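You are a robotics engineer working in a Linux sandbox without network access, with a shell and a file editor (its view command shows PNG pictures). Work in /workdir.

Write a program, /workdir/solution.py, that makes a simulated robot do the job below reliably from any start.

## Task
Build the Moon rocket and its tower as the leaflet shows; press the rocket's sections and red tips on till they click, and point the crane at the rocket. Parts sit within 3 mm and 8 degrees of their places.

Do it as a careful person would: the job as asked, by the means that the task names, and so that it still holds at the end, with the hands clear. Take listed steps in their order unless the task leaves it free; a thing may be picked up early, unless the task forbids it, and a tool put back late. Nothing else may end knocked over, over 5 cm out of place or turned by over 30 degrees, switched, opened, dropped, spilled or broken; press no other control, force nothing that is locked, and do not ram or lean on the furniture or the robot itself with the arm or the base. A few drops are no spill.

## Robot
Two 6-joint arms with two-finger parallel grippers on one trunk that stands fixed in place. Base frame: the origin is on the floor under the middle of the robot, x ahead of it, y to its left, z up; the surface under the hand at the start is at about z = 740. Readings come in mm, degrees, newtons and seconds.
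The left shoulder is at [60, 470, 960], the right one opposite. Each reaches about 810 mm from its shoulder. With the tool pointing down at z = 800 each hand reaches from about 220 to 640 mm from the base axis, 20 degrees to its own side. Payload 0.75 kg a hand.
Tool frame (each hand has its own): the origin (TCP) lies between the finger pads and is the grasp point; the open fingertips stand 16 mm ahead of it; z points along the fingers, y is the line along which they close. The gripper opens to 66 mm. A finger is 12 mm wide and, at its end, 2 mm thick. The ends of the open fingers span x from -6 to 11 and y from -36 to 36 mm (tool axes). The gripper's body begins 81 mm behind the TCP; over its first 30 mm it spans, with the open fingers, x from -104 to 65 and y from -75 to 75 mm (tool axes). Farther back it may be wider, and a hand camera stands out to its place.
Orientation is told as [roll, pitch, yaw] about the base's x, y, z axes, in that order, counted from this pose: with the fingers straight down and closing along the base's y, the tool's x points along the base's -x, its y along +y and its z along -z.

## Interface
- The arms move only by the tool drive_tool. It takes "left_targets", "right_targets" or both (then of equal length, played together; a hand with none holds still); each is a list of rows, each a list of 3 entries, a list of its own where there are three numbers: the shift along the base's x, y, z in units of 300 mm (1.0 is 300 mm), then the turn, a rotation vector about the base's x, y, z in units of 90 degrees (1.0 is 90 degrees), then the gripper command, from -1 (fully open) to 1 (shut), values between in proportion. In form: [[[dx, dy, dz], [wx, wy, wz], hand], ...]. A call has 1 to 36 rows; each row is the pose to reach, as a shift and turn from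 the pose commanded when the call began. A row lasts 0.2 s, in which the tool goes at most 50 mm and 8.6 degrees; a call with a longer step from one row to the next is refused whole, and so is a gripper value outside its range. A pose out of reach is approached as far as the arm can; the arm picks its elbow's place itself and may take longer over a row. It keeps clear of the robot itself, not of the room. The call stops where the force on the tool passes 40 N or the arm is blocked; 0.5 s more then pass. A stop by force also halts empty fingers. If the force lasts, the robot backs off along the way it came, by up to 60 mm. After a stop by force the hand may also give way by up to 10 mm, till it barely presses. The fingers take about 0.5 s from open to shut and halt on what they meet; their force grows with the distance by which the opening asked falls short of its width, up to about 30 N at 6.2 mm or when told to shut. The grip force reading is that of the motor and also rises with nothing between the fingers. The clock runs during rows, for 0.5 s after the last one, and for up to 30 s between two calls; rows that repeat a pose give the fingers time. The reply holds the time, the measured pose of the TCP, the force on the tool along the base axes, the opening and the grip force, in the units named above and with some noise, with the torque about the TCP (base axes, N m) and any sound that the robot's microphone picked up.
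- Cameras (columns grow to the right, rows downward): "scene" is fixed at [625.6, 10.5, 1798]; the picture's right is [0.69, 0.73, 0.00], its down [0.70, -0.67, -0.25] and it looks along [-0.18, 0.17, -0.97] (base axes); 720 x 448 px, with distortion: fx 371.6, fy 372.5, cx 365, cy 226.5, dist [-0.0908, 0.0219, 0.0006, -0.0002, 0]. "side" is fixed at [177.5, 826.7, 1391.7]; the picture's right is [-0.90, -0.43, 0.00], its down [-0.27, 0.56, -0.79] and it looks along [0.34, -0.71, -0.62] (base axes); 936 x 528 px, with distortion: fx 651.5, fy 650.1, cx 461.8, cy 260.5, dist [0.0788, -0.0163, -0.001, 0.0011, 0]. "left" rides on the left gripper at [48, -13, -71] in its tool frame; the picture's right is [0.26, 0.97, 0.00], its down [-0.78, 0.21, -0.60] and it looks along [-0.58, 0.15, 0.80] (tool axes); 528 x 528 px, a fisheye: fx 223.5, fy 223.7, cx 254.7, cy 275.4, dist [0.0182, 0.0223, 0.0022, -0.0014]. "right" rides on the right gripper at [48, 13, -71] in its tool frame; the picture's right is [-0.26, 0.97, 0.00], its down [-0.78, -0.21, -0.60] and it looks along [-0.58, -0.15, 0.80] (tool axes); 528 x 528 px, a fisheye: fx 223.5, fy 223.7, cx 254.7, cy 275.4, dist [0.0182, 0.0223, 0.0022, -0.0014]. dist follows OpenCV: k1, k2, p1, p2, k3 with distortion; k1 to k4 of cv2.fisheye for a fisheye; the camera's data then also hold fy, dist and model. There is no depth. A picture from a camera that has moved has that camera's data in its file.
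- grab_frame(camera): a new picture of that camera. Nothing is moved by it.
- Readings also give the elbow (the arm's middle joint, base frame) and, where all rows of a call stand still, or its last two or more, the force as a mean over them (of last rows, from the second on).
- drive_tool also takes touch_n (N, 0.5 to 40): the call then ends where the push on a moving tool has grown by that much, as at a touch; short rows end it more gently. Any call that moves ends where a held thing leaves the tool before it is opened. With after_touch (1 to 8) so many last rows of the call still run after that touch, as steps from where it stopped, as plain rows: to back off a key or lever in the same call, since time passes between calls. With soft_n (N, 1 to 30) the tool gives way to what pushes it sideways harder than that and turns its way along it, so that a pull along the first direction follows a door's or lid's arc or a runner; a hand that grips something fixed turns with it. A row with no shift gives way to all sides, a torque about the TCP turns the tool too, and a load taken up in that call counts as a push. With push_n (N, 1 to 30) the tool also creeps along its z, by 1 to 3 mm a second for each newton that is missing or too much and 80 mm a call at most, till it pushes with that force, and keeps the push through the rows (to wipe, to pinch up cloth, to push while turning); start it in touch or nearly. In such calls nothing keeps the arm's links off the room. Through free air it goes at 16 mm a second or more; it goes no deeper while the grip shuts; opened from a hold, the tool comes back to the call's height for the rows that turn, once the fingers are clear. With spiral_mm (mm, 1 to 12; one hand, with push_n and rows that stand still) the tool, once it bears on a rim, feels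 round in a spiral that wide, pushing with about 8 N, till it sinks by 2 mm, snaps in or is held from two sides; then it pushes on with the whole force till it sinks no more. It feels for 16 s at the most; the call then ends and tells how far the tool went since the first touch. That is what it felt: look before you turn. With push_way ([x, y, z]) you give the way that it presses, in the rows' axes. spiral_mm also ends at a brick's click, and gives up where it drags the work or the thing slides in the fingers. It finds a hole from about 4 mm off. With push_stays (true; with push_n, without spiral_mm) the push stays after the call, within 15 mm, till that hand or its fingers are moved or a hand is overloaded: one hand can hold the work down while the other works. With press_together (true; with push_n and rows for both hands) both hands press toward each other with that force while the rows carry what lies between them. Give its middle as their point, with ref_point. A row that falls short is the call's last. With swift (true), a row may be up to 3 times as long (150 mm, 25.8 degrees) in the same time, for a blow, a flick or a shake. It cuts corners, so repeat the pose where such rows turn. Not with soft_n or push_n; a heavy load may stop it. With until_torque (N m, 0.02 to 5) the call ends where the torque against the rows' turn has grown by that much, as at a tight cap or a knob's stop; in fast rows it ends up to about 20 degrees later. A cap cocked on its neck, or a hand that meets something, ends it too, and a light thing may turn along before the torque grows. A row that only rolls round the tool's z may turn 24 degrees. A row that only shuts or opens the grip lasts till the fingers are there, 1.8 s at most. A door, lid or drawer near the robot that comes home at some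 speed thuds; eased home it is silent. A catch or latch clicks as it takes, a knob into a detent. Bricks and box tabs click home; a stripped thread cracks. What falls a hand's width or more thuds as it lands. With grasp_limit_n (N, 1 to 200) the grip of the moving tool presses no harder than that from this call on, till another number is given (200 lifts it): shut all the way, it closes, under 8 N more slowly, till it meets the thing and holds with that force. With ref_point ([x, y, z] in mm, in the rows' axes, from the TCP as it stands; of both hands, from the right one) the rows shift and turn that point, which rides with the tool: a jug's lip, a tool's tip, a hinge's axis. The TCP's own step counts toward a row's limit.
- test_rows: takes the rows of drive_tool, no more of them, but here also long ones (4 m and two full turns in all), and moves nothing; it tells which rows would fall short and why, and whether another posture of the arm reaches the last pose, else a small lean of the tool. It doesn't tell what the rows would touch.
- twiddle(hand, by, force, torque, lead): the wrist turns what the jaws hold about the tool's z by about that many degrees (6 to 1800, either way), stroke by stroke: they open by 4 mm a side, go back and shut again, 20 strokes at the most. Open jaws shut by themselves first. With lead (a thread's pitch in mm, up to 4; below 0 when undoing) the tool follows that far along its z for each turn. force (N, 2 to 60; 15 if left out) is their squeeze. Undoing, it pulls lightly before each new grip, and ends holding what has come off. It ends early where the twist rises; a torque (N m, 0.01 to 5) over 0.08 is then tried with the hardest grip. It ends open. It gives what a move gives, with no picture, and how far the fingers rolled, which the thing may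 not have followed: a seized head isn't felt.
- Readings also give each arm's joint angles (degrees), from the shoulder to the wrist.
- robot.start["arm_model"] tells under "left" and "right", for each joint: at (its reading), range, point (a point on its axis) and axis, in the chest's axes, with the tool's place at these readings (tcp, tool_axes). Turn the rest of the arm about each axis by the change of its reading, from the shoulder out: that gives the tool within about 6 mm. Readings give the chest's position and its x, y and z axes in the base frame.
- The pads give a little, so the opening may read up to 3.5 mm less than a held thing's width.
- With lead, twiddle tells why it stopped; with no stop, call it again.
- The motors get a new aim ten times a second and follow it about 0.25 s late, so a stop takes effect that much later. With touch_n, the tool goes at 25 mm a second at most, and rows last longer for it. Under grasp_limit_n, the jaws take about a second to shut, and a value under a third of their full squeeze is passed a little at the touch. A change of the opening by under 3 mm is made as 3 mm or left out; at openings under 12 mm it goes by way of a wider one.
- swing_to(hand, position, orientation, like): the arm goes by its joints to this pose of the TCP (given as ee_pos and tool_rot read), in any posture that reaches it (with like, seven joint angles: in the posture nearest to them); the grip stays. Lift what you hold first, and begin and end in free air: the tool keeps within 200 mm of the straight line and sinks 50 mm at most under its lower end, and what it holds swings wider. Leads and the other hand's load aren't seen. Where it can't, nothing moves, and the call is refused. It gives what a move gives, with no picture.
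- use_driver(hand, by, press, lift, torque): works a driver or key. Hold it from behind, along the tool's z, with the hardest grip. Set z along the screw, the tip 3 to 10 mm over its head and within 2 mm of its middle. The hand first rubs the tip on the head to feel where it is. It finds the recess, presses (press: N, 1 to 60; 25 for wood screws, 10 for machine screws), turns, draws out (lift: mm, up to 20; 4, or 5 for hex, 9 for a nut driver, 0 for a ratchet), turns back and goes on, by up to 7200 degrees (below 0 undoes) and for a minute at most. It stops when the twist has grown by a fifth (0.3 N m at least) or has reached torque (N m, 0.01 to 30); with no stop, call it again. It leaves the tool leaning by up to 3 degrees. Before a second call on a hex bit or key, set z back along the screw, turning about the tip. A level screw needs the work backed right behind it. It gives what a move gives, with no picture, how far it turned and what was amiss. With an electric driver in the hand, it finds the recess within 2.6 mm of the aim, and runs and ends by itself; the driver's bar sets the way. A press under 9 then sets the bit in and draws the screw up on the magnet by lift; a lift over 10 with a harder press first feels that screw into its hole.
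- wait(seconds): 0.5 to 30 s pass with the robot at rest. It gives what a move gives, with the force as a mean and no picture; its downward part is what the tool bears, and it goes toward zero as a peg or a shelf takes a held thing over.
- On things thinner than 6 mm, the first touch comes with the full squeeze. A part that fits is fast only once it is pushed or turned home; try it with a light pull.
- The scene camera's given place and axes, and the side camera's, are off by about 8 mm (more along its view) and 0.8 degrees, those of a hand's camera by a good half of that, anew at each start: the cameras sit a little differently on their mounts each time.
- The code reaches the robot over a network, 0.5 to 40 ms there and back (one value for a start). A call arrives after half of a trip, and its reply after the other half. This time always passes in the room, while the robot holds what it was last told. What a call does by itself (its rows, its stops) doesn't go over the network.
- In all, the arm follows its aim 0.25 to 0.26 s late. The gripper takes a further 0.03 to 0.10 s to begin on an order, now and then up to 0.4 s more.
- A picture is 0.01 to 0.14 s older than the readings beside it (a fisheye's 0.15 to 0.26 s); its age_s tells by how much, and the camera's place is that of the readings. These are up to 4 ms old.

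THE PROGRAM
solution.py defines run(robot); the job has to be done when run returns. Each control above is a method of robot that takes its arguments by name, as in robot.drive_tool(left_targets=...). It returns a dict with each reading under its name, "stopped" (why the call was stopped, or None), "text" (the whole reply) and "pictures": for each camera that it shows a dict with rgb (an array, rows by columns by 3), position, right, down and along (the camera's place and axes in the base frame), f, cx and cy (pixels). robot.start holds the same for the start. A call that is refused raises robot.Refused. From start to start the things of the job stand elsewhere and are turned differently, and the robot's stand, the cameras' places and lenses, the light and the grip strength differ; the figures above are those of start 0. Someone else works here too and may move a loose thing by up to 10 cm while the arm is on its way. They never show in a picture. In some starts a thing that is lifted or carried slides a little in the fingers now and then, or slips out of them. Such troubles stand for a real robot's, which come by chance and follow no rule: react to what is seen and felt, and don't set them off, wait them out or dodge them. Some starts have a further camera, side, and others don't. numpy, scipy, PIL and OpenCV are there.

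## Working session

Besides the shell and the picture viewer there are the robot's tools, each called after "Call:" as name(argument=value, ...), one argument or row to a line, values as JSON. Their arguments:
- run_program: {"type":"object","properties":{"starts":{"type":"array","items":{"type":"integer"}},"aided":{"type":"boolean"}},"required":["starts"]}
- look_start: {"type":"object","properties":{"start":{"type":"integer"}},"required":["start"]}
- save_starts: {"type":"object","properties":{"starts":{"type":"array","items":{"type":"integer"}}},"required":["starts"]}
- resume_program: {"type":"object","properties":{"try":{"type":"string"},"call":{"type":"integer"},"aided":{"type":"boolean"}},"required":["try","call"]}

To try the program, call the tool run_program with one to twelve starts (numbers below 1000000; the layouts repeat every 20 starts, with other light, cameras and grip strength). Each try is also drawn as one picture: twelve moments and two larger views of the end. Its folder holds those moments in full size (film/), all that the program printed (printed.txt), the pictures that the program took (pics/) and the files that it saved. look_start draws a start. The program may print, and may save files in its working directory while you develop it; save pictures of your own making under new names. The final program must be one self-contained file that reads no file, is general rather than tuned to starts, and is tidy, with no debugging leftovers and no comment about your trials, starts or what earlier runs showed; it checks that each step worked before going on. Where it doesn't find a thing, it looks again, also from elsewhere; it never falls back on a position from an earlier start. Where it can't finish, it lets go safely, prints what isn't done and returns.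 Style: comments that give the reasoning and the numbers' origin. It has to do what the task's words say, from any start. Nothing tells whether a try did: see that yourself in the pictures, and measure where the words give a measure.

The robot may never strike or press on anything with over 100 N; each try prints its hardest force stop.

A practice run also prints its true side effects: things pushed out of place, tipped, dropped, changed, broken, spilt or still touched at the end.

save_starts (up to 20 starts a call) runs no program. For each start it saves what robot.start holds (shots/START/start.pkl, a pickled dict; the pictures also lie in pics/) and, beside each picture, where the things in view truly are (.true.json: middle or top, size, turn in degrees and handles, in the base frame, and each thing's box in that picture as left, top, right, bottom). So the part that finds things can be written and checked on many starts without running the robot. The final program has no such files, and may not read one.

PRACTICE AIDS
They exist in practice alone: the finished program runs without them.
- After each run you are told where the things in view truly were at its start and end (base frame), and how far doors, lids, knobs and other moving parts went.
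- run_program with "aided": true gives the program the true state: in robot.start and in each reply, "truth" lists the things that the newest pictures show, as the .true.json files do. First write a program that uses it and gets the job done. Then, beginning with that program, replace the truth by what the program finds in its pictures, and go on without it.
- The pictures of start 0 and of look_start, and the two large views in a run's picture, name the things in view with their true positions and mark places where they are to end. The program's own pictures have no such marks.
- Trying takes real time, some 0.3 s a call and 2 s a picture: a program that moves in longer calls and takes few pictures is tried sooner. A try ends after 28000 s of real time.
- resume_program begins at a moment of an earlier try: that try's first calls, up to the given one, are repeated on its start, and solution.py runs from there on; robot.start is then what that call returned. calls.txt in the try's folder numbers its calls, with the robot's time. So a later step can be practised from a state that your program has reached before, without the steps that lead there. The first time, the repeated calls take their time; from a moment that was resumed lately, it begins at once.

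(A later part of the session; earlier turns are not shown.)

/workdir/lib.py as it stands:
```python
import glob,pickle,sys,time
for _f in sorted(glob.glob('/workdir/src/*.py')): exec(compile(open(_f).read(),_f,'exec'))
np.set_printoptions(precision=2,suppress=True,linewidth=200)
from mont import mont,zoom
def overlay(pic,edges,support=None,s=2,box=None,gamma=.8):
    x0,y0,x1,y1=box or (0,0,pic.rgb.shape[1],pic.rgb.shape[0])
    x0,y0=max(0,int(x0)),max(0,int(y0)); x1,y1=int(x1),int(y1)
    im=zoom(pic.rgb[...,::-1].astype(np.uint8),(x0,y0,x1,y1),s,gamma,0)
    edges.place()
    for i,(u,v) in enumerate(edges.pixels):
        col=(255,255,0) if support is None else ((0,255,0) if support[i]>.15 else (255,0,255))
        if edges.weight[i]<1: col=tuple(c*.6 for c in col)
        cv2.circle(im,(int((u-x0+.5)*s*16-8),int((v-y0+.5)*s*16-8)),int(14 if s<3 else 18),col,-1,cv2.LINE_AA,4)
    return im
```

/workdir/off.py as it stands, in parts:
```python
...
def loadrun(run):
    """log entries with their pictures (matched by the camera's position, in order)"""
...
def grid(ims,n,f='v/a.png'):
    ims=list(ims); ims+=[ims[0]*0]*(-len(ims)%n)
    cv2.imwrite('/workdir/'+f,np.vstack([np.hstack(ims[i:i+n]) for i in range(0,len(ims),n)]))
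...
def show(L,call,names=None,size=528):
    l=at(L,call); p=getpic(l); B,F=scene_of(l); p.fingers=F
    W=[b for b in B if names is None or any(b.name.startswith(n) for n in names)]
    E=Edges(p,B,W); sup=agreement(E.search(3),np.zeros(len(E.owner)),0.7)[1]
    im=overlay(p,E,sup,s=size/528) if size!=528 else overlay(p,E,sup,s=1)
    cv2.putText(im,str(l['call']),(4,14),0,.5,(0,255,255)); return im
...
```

```bash
cd /workdir && cat off.py && awk '$1<=60' runs/035_start73/log.txt | cut -c1-220 | head -90
```

```text
from lib import *
def loadlog(run): return pickle.load(open(f'/workdir/runs/{run}/log.pkl','rb'))
def pic(l): p=Picture(l['pic']); p.T=l['T']; return p
def rect(p,T,x0,x1,z0,z1,s=5,face=True,gamma=.7,grid=10,y=0,plan=False):
    """picture on the plane through T's z axis that faces the camera (or its xz plane)"""
    if face: e=apply(inverse(T),p.T[:3,3]); T=T@turn('z',bearing(e)+90)
    X,Z=np.meshgrid(np.arange(x0,x1,1/s),np.arange(z1,z0,-1/s))
    uv=p.project(apply(T,np.stack([X,Z,X*0+y] if plan else [X,X*0+y,Z],-1))).astype(np.float32)
    im=cv2.remap(p.rgb[...,::-1],uv[...,0],uv[...,1],cv2.INTER_CUBIC); im=(255*np.clip(im/255,0,1)**gamma).astype(np.uint8)
    for x in range(-(-x0//grid)*grid,x1,grid):
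        u=int((x-x0)*s); cv2.putText(im,str(x),(u-8,10),0,.35,(0,255,255))
        for z in range(-(-z0//grid)*grid,z1,grid): cv2.drawMarker(im,(u,int((z1-z)*s)),(255,255,0),0,4)
    for z in range(-(-z0//grid)*grid,z1,grid): cv2.putText(im,str(z),(0,int((z1-z)*s)+3),0,.35,(0,255,255))
    return im
import json
def loadrun(run):
    """log entries with their pictures (matched by the camera's position, in order)"""
    L=pickle.load(open(f'/workdir/runs/{run}/log.pkl','rb'))
    J=[(f,json.load(open(f))) for f in sorted(glob.glob(f'/workdir/runs/{run}/pics/*.json'),key=lambda f:int(f.split('/')[-1].split('_')[0])) if not f.endswith('true.json')]
    J=[(f,j) for f,j in J if 'position' in j and ('left' in f.split('/')[-1] or 'right' in f.split('/')[-1])]; k=0
    for l in L:
        for i in list(range(k,len(J)))+list(range(k)):
            if norm(np.array(J[i][1]['position'])-l['pic']['position'])<.06: l['file']=J[i][0][:-5]+'.png'; k=i; break
        else: l['file']=None
    return L
def getpic(l):
    p=Picture({**l['pic'],'rgb':cv2.imread(l['file'])[...,::-1]}); p.T=l['T']; return p
def shape_of(n): return SHAPES[n] if n in SHAPES else pad_shape() if n=='pad' else tray_shape(n.split()[0])
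def scene_of(l):
    B=[Body(n,shape_of(n),T) for n,T,h in l['bodies']]
    F=[Body('finger',s,l['tool']@shift(0,side*l['width']/2,0)) for side in (-1,1) for s in finger_shapes(side)]
    return B,F
def at(L,call): return min(L,key=lambda l:abs(l['call']-call))
def crop(p,E,body,sup=None,size=420,m=25,plain=False):
    px=p.project(apply(body.T,np.vstack([s.corners for s in body.shape.solids]))); c=(px.min(0)+px.max(0))/2; r=int((px.max(0)-px.min(0)).max()/2+m)
    x0,y0=int(np.clip(c[0]-r,0,max(0,528-2*r))),int(np.clip(c[1]-r,0,max(0,528-2*r))); s=size/(2*r)
    im=cv2.resize((255*(p.rgb[y0:y0+2*r,x0:x0+2*r,::-1]/255)**.8).astype(np.uint8),(size,size),interpolation=cv2.INTER_CUBIC)
    if E is not None and not plain:
        E.place()
        for i,(u,v) in enumerate(E.pixels):
            col=(255,255,0) if sup is None else ((0,255,0) if sup[i]>.15 else (255,0,255))
            if E.weight[i]<1: col=tuple(c*.6 for c in col)
            cv2.circle(im,(int((u-x0+.5)*s*16-8),int((v-y0+.5)*s*16-8)),20,col,-1,cv2.LINE_AA,4)
    return im
def grid(ims,n,f='v/a.png'):
    ims=list(ims); ims+=[ims[0]*0]*(-len(ims)%n)
    cv2.imwrite('/workdir/'+f,np.vstack([np.hstack(ims[i:i+n]) for i in range(0,len(ims),n)]))
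def load(f): return Picture({**json.load(open(f[:-4]+'.json')),'rgb':cv2.imread(f)[...,::-1]})
def gmap(v,n):
    g=v.gain[PAINT[n]].reshape(v.size); return (np.dstack([np.maximum(-g,0)*.6,np.maximum(g,0),np.maximum(g,0)])*255).astype(np.uint8)
def show(L,call,names=None,size=528):
    l=at(L,call); p=getpic(l); B,F=scene_of(l); p.fingers=F
    W=[b for b in B if names is None or any(b.name.startswith(n) for n in names)]
    E=Edges(p,B,W); sup=agreement(E.search(3),np.zeros(len(E.owner)),0.7)[1]
    im=overlay(p,E,sup,s=size/528) if size!=528 else overlay(p,E,sup,s=1)
    cv2.putText(im,str(l['call']),(4,14),0,.5,(0,255,255)); return im
def showc(L,call,name,near=None,size=380,m=25,plain=False,also=()):
    l=at(L,call); p=getpic(l); B,F=scene_of(l); p.fingers=F
    C=[b for b in B if b.name==name]; b=min(C,key=lambda b:norm(b.T[:2,3]-(l['tool'][:2,3] if near is None else near)))
    E=Edges(p,B,[b]+[x for x in B if x.name in also]); sup=agreement(E.search(3),np.zeros(len(E.owner)),0.7)[1] if len(E.owner) else None
    im=crop(p,E,b,sup,size,m,plain); cv2.putText(im,str(l['call']),(4,14),0,.5,(0,255,255)); return im
   3     8  travel left [ 280.  520. 1040.] [ 0.6  0.2 -1.1] q [ 13. -25. 119.   0.  87.  13.] bias [ 0.  -0.1 -0.1 -0.   0.1  0.1]
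   4    14  travel right [ 280. -520. 1040.] [ 0.2 -0.3  0.1] q [-13. -25. 118.   0.  87. -13.] bias [ 0.1 -0.1  0.1 -0.1 -0.1  0.1]
   6    22  travel left [396. 126. 980.] [ 0.3 -1.   1.2] q [-46.  18.  81.  -0.  71.   0.] bias [ 0.  -0.1  0.1 -0.   0.   0. ]
   8    26  travel left [398. 120. 950.] [-1.   0.7  0.8] q [-52.  16.  95.  20.  52. -56.] bias [ 0.   0.1 -0.1  0.   0.1 -0.2]
   9    26   look p 0.97/477 arm [-1.6  2.9 -1.9]  
  10    32  travel left [398. 120. 950.] [ 0.1 -0.5 -0.9] q [-41.  18.  90. -15.  57.  41.] bias [ 0.1  0.  -0.1 -0.1  0.1  0.2]
  11    32   look p 0.98/437 MOVED[ 3.1  0.2 -0.2] arm [ 5.3  1.9 -0.6]  
  12    36  travel left [373. 366. 950.] [-0.2  0.2  1.1] q [-19.  -7. 120.  -0.  57.  -6.] bias [-0.  0.  0. -0. -0. -0.]
  13    36   look g 0.49/239 MOVED[-2.4 -7.1 -0.9] p 1.00/114 MOVED[-0.9 -4.6  0.2] arm [ 3.  -2.9  2.3]  
  14    40  travel left [373. 366. 925.] [0.7 1.2 0.4] q [-14.  -4. 122.  -8.  54.  43.] bias [-0.1 -0.   0.1 -0.1 -0.1  0.1]
  15    40   look g 0.47/247 p 0.92/188 arm [ 0.   0.6 -0.1]  
  16    46  travel left [373. 366. 925.] [ 0.9 -2.5 -0. ] q [-23.  -4. 123.   9.  54. -55.] bias [ 0.  -0.   0.1 -0.2  0.   0.1]
  17    46   look g 0.41/231 p 0.93/71 arm [-0.  -0.3  0.4]  
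  18    50  travel left [373. 366. 905.] [-0.1  0.3  0.5] q [-18.   8. 111.   0.  70.  -6.] bias [ 0.   0.   0.  -0.1  0.1  0.1]
  19    50   look g 0.45/240 arm [ 0.4  1.2 -0.8]  
  20    54  travel left [ 280.  520. 1040.] [ 0.7 -1.3  0.8] q [ 12. -26. 120.   0.  86.   7.] bias [ 0.1 -0.1  0.1 -0.1 -0.1  0.1]
  21    61  travel right [360. -58. 980.] [-1.8  2.   0.5] q [54. 24. 72. -0. 74.  0.] bias [-0.1 -0.   0.  -0.   0.  -0.1]
  23    65  travel right [359. -57. 950.] [ 0.4 -0.8  1.1] q [ 48.  19.  89.  20.  51. -49.] bias [ 0.   0.   0.1  0.  -0.1 -0.1]
  24    65   look p 0.90/488 arm [-1.2 -1.4 -1.6]  
  25    71  travel right [359. -57. 950.] [ 0.7 -0.6  0.5] q [ 59.  21.  85. -14.  56.  47.] bias [ 0.1  0.1 -0.  -0.1 -0.   0.1]
  26    71   look p 0.87/490 arm [-0.9  1.6 -0.1]  
  27    75  travel right [ 389. -259.  950.] [ 0.6 -1.4 -0.6] q [ 33.   3. 109.   0.  55.   1.] bias [ 0.1  0.1 -0.1 -0.   0.1  0.2]
  28    75   look b 0.46/246 MOVED[-2.4 -1.6 -0.3] p 0.63/89 arm [-0.4 -0.5 -1.1]  
  29    79  travel right [ 389. -259.  925.] [-1.3  0.6  0.8] q [ 37.   6. 110.  -8.  54.  49.] bias [-0.   0.2 -0.3  0.1  0.2  0.1]
  30    79   look b 0.79/239 p 0.93/250 arm [-1.5  0.2 -1.2]  
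  31    84  travel right [ 389. -259.  925.] [0.1 0.3 0.2] q [ 29.   7. 109.   9.  55. -47.] bias [ 0.   0.1 -0.1 -0.   0.1  0.1]
  32    84   look b 0.44/261 p 0.82/302 arm [ 1.4 -0.4 -0.6]  
  33    88  travel right [ 389. -259.  905.] [-0.6 -0.1  0. ] q [33. 18. 96.  1. 72.  2.] bias [-0.   0.1 -0.2  0.   0.2 -0. ]
  34    88   look b 0.41/216 p 0.99/18 arm [-0.2 -0.7  0.3]  
  34    88  ALIGN [2.3 0.2 0.8] [ 0.   0.8 -0.6]
  35   123  travel right [ 280. -520. 1040.] [0.1 1.2 0.7] q [-13. -25. 118.   1.  84. -12.] bias [-0.1  0.1 -0.1 -0.   0.1  0. ]
  35   123 TAKE tail [440. 391. 744.] lean 0 left tilt 12 grip [ 0.  0. 23.] to tail section
  36   130  travel left [441. 391. 834.] [-0.7 -0.5  0.6] q [-16.  17. 115.  16.  43. -77.] bias [ 0.1  0.1  0.   0.   0.  -0. ]
  37   130   look g 0.85/127 arm [ 1.2  0.1 -2. ] | tail 0.88/342 [-0.1  0.1  0.   0.   0.  -1.9]  
  38   132   move [ 0.4  1.1 -0.1]  F [ 0.9 -0.3  1.2]
  39   132   look g 0.80/112 arm [-1.4  0.1  0.9] | tail 0.91/449 [ 0.1  0.3  0.   0.   0.  -0.2]  
  40   133   move [-0.6  0.4 -0.4]  F [-1.   0.8  1.7]
  41   135   move [ 0.2 -0.4 -0.3]  F [ 0.4 -0.4  1.4]
  42   135   look g 0.67/69 arm [ 0.9 -0.  -0.5] | tail 0.84/546 [-0.1 -0.   0.   0.   0.  -0.1]  
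  43   137   grip 0 -> 58.8 22.2 [-0.4  0.2 -0.2]
  44   139   move [-0.7  0.5 -0.9]  F [-0.1 -0.5 -4.1]
  45   139   look g 0.74/75 arm [-0.1 -0.  -0.1] | tail 0.83/545 [ 0.2 -0.  -0.   0.2 -0.   0.4]  
  45   139  MOUNT
  46   147  travel left [467.  26. 827.] [-1.2 -1.   1.5] q [-47.  51.  54.  -1.  63.  -1.] bias [ 0.1  0.1 -0.1 -0.1  0.   0. ]
  47   147   look b 0.88/76 p 0.98/408 arm [0.9 0.7 0.9] | tail 0.85/546 [ 0.1  0.  -0.  -0.1  0.1 -0. ] part [-0.7 -1.  37.5 -0.  -0.   0.1] 
  48   149   move [1.  0.5 0.3] part [ 1.2  0.5 14.2 -0.1 -0.2 -0.1] F [ 0.7 -0.8  1.4]
  49   149   look b 0.96/53 p 0.98/443 arm [ 0.   0.1 -0. ] | tail 0.86/544 [-0.1  0.3  0.1 -0.4 -0.1 -0.2] part [ 0.9  0.2 14.3 -0.1 -0.5  0.1] 
  50   151   move [ 1.1  0.  -0.3] part [ 1.2  0.   3.6 -0.  -0.3  0.2] F [-4.8  4.6  0.9]
  51   152   grip 66.0 -> 65.9 0.2 [-0.5 -0.5  0. ]
  52   155   move [-0.4  0.2 -1.1]  F [ 0.3  0.1 -3.3]
  52   155  CONFIRM
  53   155   look b 0.91/77 p 0.99/523 arm [ 0.   0.1 -0.1] | tail 0.88/441 [ 0.5  0.4 -0.9  0.4  0.1 -0. ]  
  53   155 TAKE fin [333. 284. 744.] lean 0 left tilt -12 grip [ 4.  0. 25.] to fin
  54   160  travel left [333. 277. 824.] [ 1.  -0.2  0.4] q [-40.  18. 117.  11.  54.  35.] bias [-0.   0.1 -0.2 -0.1  0.2 -0. ]
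  55   160   look g 0.84/128 b 1.00/12 p 0.87/175 arm [-0.   1.8  0. ] | fin 1.00/45 [ 2.9 -2.7  0.  -0.   0.2 -1.9]  
  56   162   move [-0.2 -0.4  0.1]  F [1.7 0.6 2.9]
  57   162   look g 1.00/111 b 0.98/20 p 0.84/158 arm [ 0.3  0.  -0. ] | fin 0.92/109 [ 0.1 -0.2  0.   0.  -0.3  0.1]  
  58   164   move [-0.3  0.4 -1. ]  F [0.3 0.  1.4]
  59   164   look g 0.95/107 b 0.92/26 p 0.87/140 arm [ 0.4 -0.1 -0.2] | fin 0.85/120 [-0.   0.   0.   0.  -0.1 -0.3]  
  60   166   grip 0 -> 2.9 28.8 [1.4 0.9 0.1]
```

```bash
cd /workdir && cat src/f_rig.py src/j_survey.py
```

```text
# ------------------------------------------------------------------ the robot and what it knows

class Rig:
    """Both arms and the things on the table, kept in step with the pictures.

    One covariance covers the errors of both arms and the places of the landmarks (pad and trays),
    so that every picture of a landmark also calibrates the arm that took it."""

    TRIM = 3.5  # mm; the arm is as stiff as 4 N/mm along its length, and its friction holds back up to about 10 N

    def __init__(self, robot):
        self.robot, self.reply, self.cut_short = robot, robot.start, False
        self.arms = [Arm(hand, robot.start) for hand in ("left", "right")]
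        self.sounds = []
        self.begin_with([])

    def take_command(self, arm):
        """Rows count from the commanded pose, which no reading tells; a swing to a pose just above makes it known."""
        place, angles = np.add(self.reply[arm.hand + "_ee_pos"], (0, 0, 15)), list(self.reply[arm.hand + "_tool_rot"])
        with contextlib.suppress(self.robot.Refused):  # the guess at the command is good to some mm, so it will do
            self.reply = self.robot.swing_to(hand=arm.hand, position=list(place), orientation=angles,
                                             like=list(self.reply[arm.hand + "_joint angles"]))
            arm.read(self.reply)
            arm.take_over(tool_pose(place, angles), sure=True)

    def begin_with(self, landmarks):
        """Starts afresh from landmarks that were seen from afar, and may all be up to 25 mm off the same way."""
        self.things, self.landmarks, size = list(landmarks), landmarks, len(Arm.DOUBT)
        self.states = {arm: k * size + np.arange(size) for k, arm in enumerate(self.arms)}
        self.states.update({body: 2 * size + 3 * k + np.arange(3) for k, body in enumerate(landmarks)})
        self.covariance = np.diag(np.r_[Arm.DOUBT, Arm.DOUBT, np.zeros(3 * len(landmarks))] ** 2)
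        self.covariance[2 * size:, 2 * size:] = np.kron(np.ones((len(landmarks),) * 2), np.diag([12, 12, 0]) ** 2)
        for body in landmarks:
            self.loosen(body, 5)

    def loosen(self, landmark, doubt):
        """Allows for a landmark having shifted by doubt (mm), and turned by as much at 150 mm from its middle."""
        self.covariance[self.states[landmark], self.states[landmark]] += np.square([doubt, doubt, doubt / 150])

    def forget(self, arm, way):
        """The remainder of an arm's error is another one after a way (mm) of 150 or so.

        The other errors are let to wander a little too, or many pictures from one place would make them too sure."""
        states, kept = self.states[arm][Arm.REMAINDER], np.exp(-(way / 150) ** 2)
        arm.error[Arm.REMAINDER] *= kept
        arm.bias *= 0.5 + kept / 2
        self.covariance[states] *= kept
        self.covariance[:, states] *= kept
        self.covariance[states, states] += (1.02 - kept ** 2) * Arm.DOUBT[Arm.REMAINDER] ** 2
        self.covariance[self.states[arm], self.states[arm]] += (0.004 * Arm.DOUBT) ** 2

    def shoot(self, arm):
        picture = Picture(self.robot.grab_frame(camera=arm.hand)["pictures"][arm.hand])
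        arm.locate(picture.read @ inverse(arm.given_mount))
        return arm.mounted(picture)

    def fit(self, picture, wanted, free=None, reach=(6, 3), guesses=0):
        """Fits the arms, the landmarks and the free things to a picture; accept() or undo() must follow."""
        root = np.linalg.cholesky(self.covariance)
        linked = {arm: arm.sensitivity() @ root[self.states[arm]] for arm in self.arms}
        linked.update({body: np.eye(6)[:, [0, 1, 5]] @ root[self.states[body]] for body in self.landmarks})
        return Fit([picture], self.things, wanted, free or {}, linked, reach, guesses)

    def accept(self, fit):
        root, size = np.linalg.cholesky(self.covariance), len(self.covariance)
        self.covariance = root @ np.linalg.inv(fit.information)[:size, :size] @ root.T
        for arm in self.arms:
            arm.error += root[self.states[arm]] @ fit.x[:size]
            arm.locate()

    def drive(self, arm, poses, rest=0, **options):
        """Commands poses, in as many calls as it takes; a stop ends them."""
        poses, start = poses + poses[-1:] * rest, arm.T
        for first in range(0, len(poses), 36):
            batch = poses[first:first + 36]
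            self.reply = self.robot.drive_tool(**{arm.hand + "_targets": [arm.row(T) for T in batch]}, **options)
            arm.command = batch[-1]
            self.sounds += [line for line in self.reply["text"].splitlines() if line.startswith("heard")]
            self.cut_short = bool(self.reply["stopped"]) or "out of reach" in self.reply["text"]
            if self.cut_short:
                break
        for each in self.arms:
            each.read(self.reply)
        if self.cut_short:  # the robot then holds the hand where it is, by a command that can only be guessed
            arm.take_over(arm.chain.frames(arm.q + arm.lead(arm.q, 0))[2], sure=False)
        step = gap(start, arm.T)
        self.forget(arm, norm(step[:3]) + 200 * norm(step[3:]))
        arm.locate()

    def follow(self, arm, path, rest=1, free=True, **options):
        """Runs through joint angles. A way that ends in free air tells how far the command must lead the joints."""
        self.drive(arm, arm.commands(path), rest, **options)
        if free and not self.cut_short:
            # Most of what one move misses by is chance, so only a part of it is learned.
            arm.bias += 0.45 * (arm.chain.angles(arm.command) - arm.q - arm.lead(arm.q, arm.slack) - arm.bias)

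    def move(self, arm, goal, stride=20, rest=1, free=True, **options):
        self.follow(arm, arm.line(arm.T, goal, stride), rest, free, **options)

    def grip(self, arm, opening, force=200):
        arm.opening = opening
        self.drive(arm, [arm.command], 2, grasp_limit_n=force)

    def bear(self, arm, line, force):
        """Commands the hand onto the upright through a pose, at its present height, pushing down with a force (N)."""
        q = arm.angles(shift(0, 0, arm.T[2, 3] - line[2, 3]) @ line)
        steps = np.linspace(arm.chain.angles(arm.command), q + arm.lead(q, 0) + force * arm.yielding(), 4)[1:]
        self.drive(arm, [arm.chain.frames(step)[2] for step in steps], 1)

    def press(self, arm, line, most, done):
        """Pushes down along the upright through a pose, harder and harder up to most (N) or until done(), and lets up.

        As the push changes, the joints' friction lets the hand stray by some mm, and the stack leans with it.
        A click then jerks the stack and unlatches a joint below, so each stray is made up for before the next step."""
        trim, force = np.zeros(2), 0

        def push():
            self.bear(arm, shift(*trim) @ line, force)
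            stray = (arm.T - line)[:2, 3]
            trim[:] = np.clip(trim - 0.8 * stray, -self.TRIM, self.TRIM)
            return norm(stray)

        # The robot would stop at a reading of 40 N.
        while force < most and not done() and norm(arm.force) < 34:
            force += 4
            for _ in range(3):
                if push() < 0.7 or done():
                    break
        while force > 0:
            trim *= max(force - 8, 0) / force
            force = max(force - 8, 0)
            push()

    def stir(self, arm, centre, radius, force):
        """Takes the tool out from a pose, round it and back while it bears down, for a part to drop into its hole."""
        angles = np.radians(np.arange(0, 481, 24))
        radii = radius * np.minimum(np.minimum(angles, angles[::-1]) / np.radians(72), 1)
        path = arm.angles(np.array([shift(r * np.cos(a), r * np.sin(a)) @ centre for a, r in zip(angles, radii)]))
        self.drive(arm, arm.commands(path, force), 1)
# ------------------------------------------------------------------ getting about, and keeping track

class Mishap(Exception):
    """A step didn't work out; it may be tried again."""


class Surveyor(Rig):
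    """Knows where everything is: the landmarks, the loose parts and what must not be touched.

    Whatever a picture fails to show at its place goes into lost, to be searched for."""

    # Large parts are looked for first, so that their pixels aren't taken for small ones.
    KIT = "first second tail tower tower booster booster ring third crane tip tip fin fin fin fin capsule escape".split()
    # The share of its edges that a thing must show. True things mostly show 60 % or more, wrong places under 40 %.
    SURE, FOUND, MISSED = 0.6, 0.5, 0.35
    # Heights, headings and tilts of the hand for seeing a spot from several sides.
    VIEWS = (210, 0, 10), (185, -40, 10), (185, 40, 10), (165, 0, -10)

    def __init__(self, robot):
        super().__init__(robot)
        self.outlines = {arm: Outline(arm) for arm in self.arms}
        self.obstacles = [Body("stand", stand_shape(), np.eye(4))]
        self.pad, self.trays, self.loose, self.lost, self.parked = None, [], [], [], set()
        self.finders = {name: Finder(name, kind.shape, range(0, kind.period, ROUND), kind.period) for name, kind in KINDS.items()}
        for name, shape, headings in (("leaflet", leaflet_shape(), range(-45, 46, ROUND)),  # it faces its reader
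                                      ("green tray", tray_shape("green"), range(0, 180, ROUND)),
                                      ("blue tray", tray_shape("blue"), range(0, 180, ROUND)),
                                      ("pad", pad_shape(), range(0, 360, ROUND))):
            self.finders[name] = Finder(name, shape, headings)

    def built(self):
        return [body for body in self.things if body not in self.landmarks + self.loose]

    # -------------------------------------------------------------- moving

    def travel(self, arm, goal):
        path = route(self.outlines[arm], goal, self.things + self.obstacles)
        if path is None:
            raise Mishap("there is no room on the way")
        self.parked.discard(arm)
        self.follow(arm, path, rest=2)
        if self.cut_short:
            raise Mishap("the arm was stopped on its way")
        # No friction is as large as 2.5 degrees, so the robot must then have changed its command by itself.
        if not arm.sure or abs(arm.q - path[-1]).max() > np.radians(2.5):
            self.take_command(arm)
            self.move(arm, goal, 8, rest=2)

    def park(self, arm):
        """Takes a hand to the side of the table, out of the other's way and the scene camera's."""
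        if arm not in self.parked:
            self.travel(arm, shift(280, arm.side * 520, 1040) @ TOOL_DOWN)
            self.parked.add(arm)

    def work_with(self, arm):
        for other in self.arms:
            if other is not arm:
                self.park(other)

    def correct(self, arm, goal, tolerance, tries=2):
        """Friction leaves a move off by about a millimetre each way, by chance, so another may do better."""
        for _ in range(tries):
            miss = goal[:3, 3] - arm.T[:3, 3]
            if norm(miss[:2]) < tolerance and abs(miss[2]) < 1.8:
                break
            self.move(arm, goal, 4)

    def view(self, arm, point, height, heading, tilt):
        """Brings a hand's camera to where it has a point of the table in view, ahead of the fingers, if it can."""
        way = point[:2] - arm.chain.shoulder[:2]
        for higher, back, ahead in sorted(itertools.product((0, 50, 110, 180), (0, 50, 100), (0, 20)), key=sum):
            x, y = arm.chain.shoulder[:2] + unit(way) * np.clip(norm(way) - 70 - back, 250, 510 + 3 * ahead - back)
            goal = upright(x, y, TABLE_Z + height + higher, bearing(way) + heading) @ turn("y", -tilt - ahead) @ TOOL_DOWN
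            load = apply(arm.held.local, KINDS[arm.held.name].skin) if arm.held else np.zeros((0, 3))
            others = [body for body in self.things + self.obstacles if body is not arm.held]
            if strain(arm, goal) < 3 and self.outlines[arm].room(arm.angles(goal), OPEN, others, load) > 2.4:
                self.work_with(arm)
                arm.opening = arm.opening if arm.held else OPEN
                self.travel(arm, goal)
                return True
        return False

    def nearest_arm(self, point):
        return min(self.arms, key=lambda arm: (arm.held is None, norm(point[:2] - arm.chain.shoulder[:2])))

    # -------------------------------------------------------------- looking

    def missed(self, fit, body):
        """Whether a picture that shows enough of a body's place doesn't show the body; a lost one must show well.

        Glare can wipe out a flat thing's edges, so what is built on it may vouch for it."""
        share, count = fit.seen(body)
        whole = fit.seen(body, *(part for part in self.built() if part.rides(body)))
        if body in self.lost:
            return whole[1] < 100 or max(share, whole[0]) < self.SURE
        return count > 40 and max(share, whole[0]) < self.MISSED

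    def look(self, picture, free=None, reach=(9, 3), guesses=300, without=()):
        """Fits the arm, the landmarks and the free things to a picture of a hand.

        A tray that doesn't fit is just left out, since each part on it is looked for by itself."""
        free, covariance = free or {}, self.covariance.copy()
        fixed = [body for body in self.things if body not in [*self.loose, *free] and not any(map(body.rides, without))]
        fit = self.fit(picture, fixed + list(free), free, reach, guesses)
        if self.pad in fixed and self.missed(fit, self.pad):  # if it was only nudged, a wider search catches it again
            fit.undo()
            self.loosen(self.pad, 8)
            fit = self.fit(picture, fixed + list(free), free, (max(reach[0], 30), 9, 3), max(guesses, 2000))
        moved = [body for body in self.landmarks if body in fixed and self.missed(fit, body)]
        self.lost = [body for body in self.lost if body not in fixed] + [self.pad] * (self.pad in moved)
        if not moved:
            self.accept(fit)
            return fit
        fit.undo()
        self.covariance = covariance
        return self.look(picture, free, reach, guesses, [*without, *moved])

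    def check_on_others(self, picture, but):
        """Refines the loose parts that a picture shows from near by, and notes those that have gone."""
        for part in self.loose:
            if part not in [but, *self.lost] and norm(part.T[:3, 3] - picture.T[:3, 3]) < 260:
                fit = Fit([picture], self.things, [part], {part: resting_spread(part, 1.5)}, None, (8, 3), 100)
                if self.missed(fit, part):
                    self.lost.append(part)
                if fit.seen(part)[0] < 0.7 or fit.seen(part)[1] < 40:
                    fit.undo()

    def scout(self, arm, point, views=VIEWS, reach=(12, 4), guesses=500, without=()):
        """Pictures of a spot from several sides. Each keeps its place beside the nearest landmark as that is refined."""
        pictures = []
        for view in views:
            if self.view(arm, point, *view):
                pictures.append(self.shoot(arm))
                self.look(pictures[-1], None, reach, guesses, without)
                pictures[-1].freeze(min(self.landmarks, key=lambda body: norm(body.T[:2, 3] - point[:2])))
        return pictures

    # -------------------------------------------------------------- finding

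    def spots(self, spacing, middle=None, radius=np.inf):
        """Where a thing may rest (x, y, floor): anywhere within reach, or near some point."""
        grid = lattice(*WORK_AREA, spacing)
        grid = grid if middle is None else grid[norm(grid - middle[:2]) < radius]
        return np.c_[grid, floor_under(self.landmarks, grid)[0]]

    def settle_on_floor(self, part):
        """Makes a loose part ride on the tray or pad that it rests on."""
        middle = apply(part.T, part.shape.middle)[None, :2]
        part.attach(next((body for body in self.landmarks if floor_under([body], middle)[0] > TABLE_Z), None))

    def find_landmarks(self):
        """Finds the leaflet, the trays and the pad: in the scene camera's picture, or else from a raised hand."""
        found, stand = {}, self.obstacles[:1]
        spots = np.insert(lattice((200, -650), (900, 650), 14), 2, TABLE_Z, axis=1)
        for arm, y in [(None, 0)] * 2 + [(arm, arm.side * y) for y in (250, 0, 100) for arm in self.arms]:
            if arm and not self.view(arm, np.array([450, y]), 300, 0, 10):
                continue
            picture = self.shoot(arm) if arm else Picture(self.robot.grab_frame(camera="scene")["pictures"]["scene"])
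            picture.freeze()
            view = Evidence(picture, [], stand + list(found.values()))
            for name in ("leaflet", "green tray", "blue tray", "pad"):
                if name not in found:
                    body, share = self.finders[name].find([view], spots[spots[:, 0] > 480] if name == "leaflet" else spots,
                                                          stand + list(found.values()))
                    if share > (0.4 if name == "leaflet" else 0.6):  # the leaflet's print hides many of its edges
                        found[name] = body
                        view.explain([body])
            if len(found) == 4:
                self.obstacles[1:] = [found["leaflet"]]
                self.pad, self.trays = found["pad"], [found["green tray"], found["blue tray"]]
                self.begin_with([*self.trays, self.pad])
                self.loose, self.lost = [], []
                return
        raise Mishap("the leaflet, the trays and the pad weren't all found")

    def align(self, pictures):
        """Makes the trays and some pictures agree, since parts are told by how they differ from their ground."""
        play = spread(1.5, 1.5, 1.5, 0.3, 0.3, 0.3)
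        for picture in pictures:
            picture.freeze()
        for tray in self.trays:
            near = [picture for picture in pictures if norm(picture.T[:2, 3] - tray.T[:2, 3]) < 230]
            fit = Fit(near, self.things, [tray], {tray: spread(10, 10, yaw=3), **dict.fromkeys(near, play)}, None, (30, 9, 3), 2000)
            if self.missed(fit, tray):
                fit.undo()
                self.relocate(tray, near)
            self.loosen(tray, 2)
        for picture in pictures:
            Fit([picture], self.things, self.landmarks, {picture: play}, None, (8, 3), 100)

    def find_parts(self, names, pictures, spots):
        """Looks for loose parts at spots in pictures of the hands, and returns the names of those that weren't found."""
        others = self.obstacles + [body for body in self.things if body not in self.landmarks]
        views, missing = [Evidence(picture, self.landmarks, others) for picture in pictures], list(names)
        # A find that is faint or lies may be a piece of another part, so it has to wait till those are accounted for.
        for choosy, name in itertools.product((True, False), names):
            part, share = self.finders[name].find(views, spots, self.things) if views and name in missing else (None, 0)
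            if share > self.FOUND and not (choosy and (share < self.SURE or lies(part))):
                missing.remove(name)
                self.settle_on_floor(part)
                self.things.append(part)
                self.loose.append(part)
                for view in views:
                    view.explain([part])
                    # Each part that is found also pins the pictures down better for the smaller ones to come.
                    Fit([view.picture], self.things, self.things, {view.picture: spread(0.7, 0.7, 0.7, 0.15, 0.15, 0.15)}, None, (3,))
        return missing

    def search_round(self, names, point, views, radius):
        pictures = self.scout(self.nearest_arm(point), point, views)
        self.align(pictures)
        return self.find_parts(names, pictures, self.spots(4, point, radius))

    def search(self, names, near):
        """Looks for parts round a point, then round the landmarks, then all over the table."""
        names = self.search_round(names, near, self.VIEWS, 170)
        wider = [body.T[:2, 3] for body in self.landmarks] + list(lattice((320, -480), (700, 500), 240))
        for point in sorted(wider, key=lambda point: norm(point - near[:2])):
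            if names:
                names = self.search_round(names, point, self.VIEWS[:3], 200)
        if names:
            raise Mishap(f"the {names[0]} is nowhere to be seen")

    def calibrate(self, arm):
        """Learns an arm's errors roughly. Till then its readings and the landmarks may together be 45 px off.

        So wide a search can go astray, so it counts only if the pad then fits well; the trays just lead the way."""
        for view in (240, 0, 10), (210, 35, 25), (210, -35, 20), (290, 0, 0), (180, 0, 30):
            if self.view(arm, self.pad.T[:3, 3], *view):
                fit = self.fit(self.shoot(arm), self.landmarks, None, (48, 20, 9, 4), 4000)
                share, count = fit.seen(self.pad)
                if share > self.SURE and count > 100:
                    self.accept(fit)
                    for tray in self.trays:
                        self.loosen(tray, 5)
                    return
                fit.undo()
        raise Mishap(f"the {arm.hand} hand can't make out the pad")

    def survey(self):
        """Finds all loose parts anew. While nothing is built, the landmarks and the arms' errors are found anew too."""
        built, pictures = self.built(), []
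        if not built:
            for arm in self.arms:
                self.park(arm)
            self.find_landmarks()
        # The arm that sees the pad from nearer goes first, which leaves less in doubt for the other.
        for arm in sorted(self.arms, key=lambda arm: arm is not self.nearest_arm(self.pad.T[:3, 3])):
            if not built:
                self.calibrate(arm)
            # A far tray's plain edges are easily taken for others, so trays count only from near by.
            pictures += self.scout(arm, self.pad.T[:3, 3], ((210, 35, 25), (210, -35, 20)), (24, 9, 3), 2000, self.trays)
            for tray, other in itertools.permutations(self.trays):
                if self.nearest_arm(tray.T[:3, 3]) is arm:
                    pictures += self.scout(arm, tray.T[:3, 3], self.VIEWS, (24, 9, 3), 2000, [other])
        self.things, self.loose, self.lost = self.landmarks + built, [], [self.pad] * (self.pad in self.lost)
        self.recover()
        self.align(pictures)
        spots, missing = self.spots(4), collections.Counter(self.KIT) - collections.Counter(part.name for part in built)
        missing = self.find_parts(list(missing.elements()), pictures, spots[spots[:, 2] == TABLE_Z + TRAY_FLOOR])
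        if missing:
            self.search(missing, self.trays[0].T[:3, 3])

    def relocate(self, landmark, pictures):
        """Finds a tray or the pad that was moved, if it can; what stands on it goes along."""
        grounds = [body for body in self.landmarks if body is not landmark]
        others = [body for body in self.things + self.obstacles if not body.rides(landmark)]
        views = [Evidence(picture, grounds, others, [landmark]) for picture in pictures]
        spots = self.spots(8, landmark.T[:3, 3], 140) * (1, 1, 0) + (0, 0, TABLE_Z)
        body, share = self.finders[landmark.name].find(views, spots, others) if views else (None, 0)
        if share > self.FOUND:
            # A tray looks the same either way round, and a shove doesn't turn it so far.
            landmark.T = upright(*body.T[:3, 3], yaw_of(landmark.T) + wrap(yaw_of(body.T) - yaw_of(landmark.T), 180))
            self.loosen(landmark, 3)
        return share > self.FOUND

    def recover(self):
        """Searches for whatever is lost. A part can be searched for only with empty hands."""
        if self.pad in self.lost:
            self.lost.remove(self.pad)  # it may show again from elsewhere
            middle = self.pad.T[:3, 3]
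            pictures = self.scout(self.nearest_arm(middle), middle, ((260, 0, 10), (230, -40, 10), (230, 40, 10)))
            if self.pad in self.lost:
                if not self.relocate(self.pad, pictures):
                    raise Mishap("the pad isn't to be found")
                self.lost.remove(self.pad)
        parts = sorted(self.lost, key=lambda part: self.KIT.index(part.name))
        if parts and not any(arm.held for arm in self.arms):
            for part in parts:
                for listed in (self.lost, self.loose, self.things):
                    listed.remove(part)
            self.search([part.name for part in parts], parts[0].T[:3, 3])
```

```bash
cd /workdir && export OMP_NUM_THREADS=1 && cat > t1.py <<'E'
from off import *
L=loadrun('035_start73')
grid([show(L,c) for c in (24,28,290,292,294,300)],3)
E
python t1.py; awk '$1>=351 && $1<=520' runs/035_start73/log.txt | grep -vE "bear|move " | cut -c1-250
```

```text
 360   670   stir 1.2 part [-0.2 -1.7  9.1 -0.1 -0.3  0.3] F [6.7 6.3 6.5]
 366   681   stir 2.2 part [-0.1 -2.3  9.3 -0.2 -0.2  0.3] F [3.8 4.6 5.9]
 375   692   look g 0.86/117 b 0.98/121 p 0.43/228 arm [ 0.2 -0.5  1.5] | ring 0.80/144 [ 0.1 -0.1 -0.2  0.  -0.6  0. ] | first 1.00/1 [-0.2 -0.3 -0.   0.   0.   0. ] part [-1.9 -2.8 11.8 -0.9  0.2  0. ] 
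 386   711   stir 1.5 part [ 0.7  2.2 10.7 -0.1  0.   0.2] F [4.5 5.3 5.1]
 394   725   stir 2.8 part [ 0.8  3.5 10.4  0.  -0.3  0.1] F [5.3 6.9 7.5]
 402   734   look g 0.93/122 b 0.98/121 p 0.43/226 arm [ 0.3 -0.5 -0.2] | ring 0.76/154 [-0.1 -0.  -0.3 -0.  -1.3 -0. ] | first 0.00/0 [ 0. -0.  0.  0.  0.  0.] part [-2.   1.8  9.9 -1.4  0.6  0. ] 
 414   754   stir 1.5 part [ 0.4 -3.5 10.6  0.2 -0.1 -0.2] F [5.8 5.2 7.2]
 422   768   stir 2.8 part [ 1.  -3.1 10.6  0.2 -0.2  0.1] F [6.5 5.9 5.8]
 431   779   look g 0.82/124 b 0.98/125 p 0.38/217 arm [0.6 1.7 0.2] | ring 0.76/158 [-0.1  0.  -0.2 -0.1 -0.8 -0. ] | first 0.00/0 [ 0.  0.  0.  0.  0. -0.] part [-0.5 -1.5 12.  -0.9  0.1 -0. ] 
 441   797   stir 1.8 part [ 0.4 -0.7 10.6 -0.1  0.   0.3] F [3.5 4.4 4.4]
 449   811   stir 3.5 part [-0.2 -0.7 10.5  0.   0.2  0.3] F [4.8 4.3 6.4]
 457       MISHAP the black ring didn't find its seat
 457   822  PUT_AWAY
 457   822  SET_DOWN
 459   837  travel right [365. -36. 782.] [ 0.2 -3.1 -3.8] q [ 65.  50.  70. -29.  63. -70.] bias [-0.1  0.2 -0.3  0.2  0.1 -0.2]
 460   837     missed pad 0.28/259
 460   837     missed pad 0.24/265
 460   837   look b 0.98/143 arm [ 0.2 -0.4 -0.1] | ring 0.91/163 [-0.6 -0.  -0.5 -0.1 -2.9 -0.1]  LOST ['pad']
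 460   837   look b 0.98/143 arm [ 0.2 -0.4 -0.1] | ring 0.91/163 [-0.6 -0.  -0.5 -0.1 -2.9 -0.1]  LOST ['pad']
 463   842   grip 66.0 -> 65.9 0.1 [ 0.5  1.2 -0.4]
 465   845     missed pad 0.33/325
 465   845     missed pad 0.17/331
 465   845   look b 0.96/143 arm [ 1.3 -0.8  0.2] | ring 0.94/120 [-0.3  0.3  0.   0.   0.   0. ]  LOST ['pad']
 465   845   look b 0.96/143 arm [ 1.3 -0.8  0.2] | ring 0.94/120 [-0.3  0.3  0.   0.   0.   0. ]  LOST ['pad']
 467   857  travel right [ 280. -520. 1040.] [0.8 0.4 0.6] q [-13. -26. 119.   0.  84. -11.] bias [-0.1  0.  -0.   0.   0.   0. ]
 468   863  travel left [ 383.  124. 1000.] [ 0.7 -0.6  0.7] q [-47.  16.  80.   1.  73.  -6.] bias [ 0.1  0.   0.2 -0.1 -0.   0.1]
 469   863   look g 0.63/139 b 0.70/50 p 0.31/217 arm [-3.6  4.3 -7.4]  
 470   867  travel left [383. 124. 970.] [ 2.3 -1.8  4.1] q [-44.  20.  80.  -7.  74.  39.] bias [ 0.   0.   0.1 -0.   0.   0. ]
 471   867   look g 0.81/107 b 0.66/99 p 0.27/241 arm [-4.3  1.4 -5.9]  
 472   872  travel left [383. 124. 970.] [ 4.1 -2.1  6. ] q [-49.  20.  78.   7.  75. -50.] bias [ 0.  -0.1  0.1 -0.  -0.   0. ]
 473   872   look g 0.83/183 b 0.41/58 p 0.39/274 arm [-0.4  2.9 -2.5]  
 473   872 TAKE ring [370. -36. 740.] lean 0 left tilt 24 grip [ 0.  0. 14.] to black ring
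 474   878  travel left [370. -36. 812.] [-0.4 -3.8  4. ] q [-66.  53.  55.  25.  64. -81.] bias [ 0.1 -0.1  0.3  0.  -0.2 -0.1]
 475   878     missed pad 0.35/344
 475   878   look g 0.21/24 MOVED[-2.1  0.8  0. ] b 0.63/79 MOVED[-1.9  0.7  0. ] p 0.54/362 MOVED[  8.1 -10.9   0.3] arm [-3.4  0.3  1.7] | ring 0.19/174 [ 8.8 -3.6  0.   0.   0.   0. ]  
 475       MISHAP the ring isn't where it was
 475   878  SEARCH
 477   888  travel left [ 280.  520. 1040.] [ 1.1  1.1 -2.3] q [ 13. -24. 118.   1.  87.   6.] bias [-0.1 -0.1  0.1  0.  -0.1 -0.1]
 478   896  travel right [330. -93. 950.] [-1.9  0.8  1. ] q [55. 16. 91.  1. 61.  2.] bias [-0.2  0.1 -0.1 -0.   0.1 -0.1]
 479   896   look g 0.98/47 b 0.76/196 p 0.79/223 arm [ 1.1  0.7 -1.4]  
 480   900  travel right [330. -93. 925.] [ 0.6 -1.   0.8] q [58. 19. 91. -8. 60. 48.] bias [-0.1  0.1 -0.  -0.   0.  -0. ]
 481   900   look g 0.73/40 b 0.95/236 p 0.72/248 arm [-3.7  0.3  1.3]  
 482   905  travel right [330. -93. 925.] [ 2.7 -0.  -0.7] q [ 51.  20.  91.   9.  60. -45.] bias [-0.  0.  0. -0. -0.  0.]
 483   905   look g 0.80/89 b 0.88/129 p 0.72/271 arm [ 2.  -1.1 -0.7]  
 484   909  travel right [330. -93. 905.] [-0.7  1.1  1.3] q [55. 32. 74. -0. 81.  2.] bias [-0.   0.1  0.  -0.   0.1  0. ]
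 485   909   look g 0.86/56 b 0.67/240 p 0.75/252 arm [ 1.9 -0.   1. ]  
 485   909  ALIGN [0. 0. 0.] [ 0.4  0.6 -0.2]
 486   918  travel right [ 280. -520. 1040.] [-2.1  0.4 -0.7] q [-13. -26. 120.   0.  83. -11.] bias [ 0.1 -0.   0.  -0.1 -0.   0.1]
 486   918 TAKE ring [317. -21. 740.] lean 0 left tilt 24 grip [ 0.  0. 14.] to black ring
 488   929  travel left [317. -20. 812.] [-1.6 -1.4  1.2] q [-58.  39.  84. -20.  39.  40.] bias [ 0.1 -0.   0.1 -0.  -0.1  0.2]
 489   929   look b 0.93/107 MOVED[-2.2 -1.4  0.3] p 0.66/239 arm [-0.7 -0.2  1.7] | ring 0.95/177 [-1.6 -0.2  0.   0.   0.  -0. ]  
 491   931   look b 0.91/95 p 0.65/210 arm [ 0.  0. -0.] | ring 0.93/263 [-0.  0.  0.  0.  0.  0.]  
 493   933   look b 0.92/95 p 0.44/168 arm [-0.1 -0.   0.2] | ring 0.88/247 [ 0. -0.  0.  0.  0. -0.]  
 495   936   grip 0 -> 48.3 22.9 [-1.1  0.5 -1.3]
 497   938   look b 0.87/69 p 0.62/198 arm [ 0.2 -0.  -0.4] | ring 0.85/238 [-0.5  0.2  0.3 -0.  -0.4  0. ]  
 497   938  MOUNT
 498   942  travel left [463.  30. 929.] [ 1.4  2.9 -2.8] q [-46.  36.  65.  -3.  56.   1.] bias [-0.1  0.1 -0.2  0.1  0.2 -0.2]
 499   942   look b 0.85/96 p 1.00/241 arm [0.6 0.3 2. ] | ring 0.88/234 [ 0.  -0.   0.2  0.   0.2 -0. ] | first 0.77/149 [0.3 0.6 0.1 0.  0.  0. ] part [ 1.1  2.  33.1  0.1  0.4 -0.2] 
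 501   944   look b 0.89/90 p 0.99/254 arm [-0.1 -0.1  0.2] | ring 0.87/231 [ 0.1 -0.  -0.1  0.   0.1 -0. ] | first 0.86/128 [-0.   0.2 -0.   0.   0.  -0. ] part [-0.8 -1.3 15.  -0.   0.4 -0.2] 
 507   953   grip 66.0 -> 65.9 0.1 [-1.2  0.6 -2.9]
 507   953  PRESS_HOME
 509   955   look b 0.95/98 p 0.99/251 arm [-0.3 -0.1  0.3] | ring 0.90/216 [ 0.1 -0.3  1.8  0.   0.   0. ]  
 512   959   grip 27 -> 27.3 0.0 [ 0.3 -0.8 -0.2]
 519         !! ['heard: snap']
```

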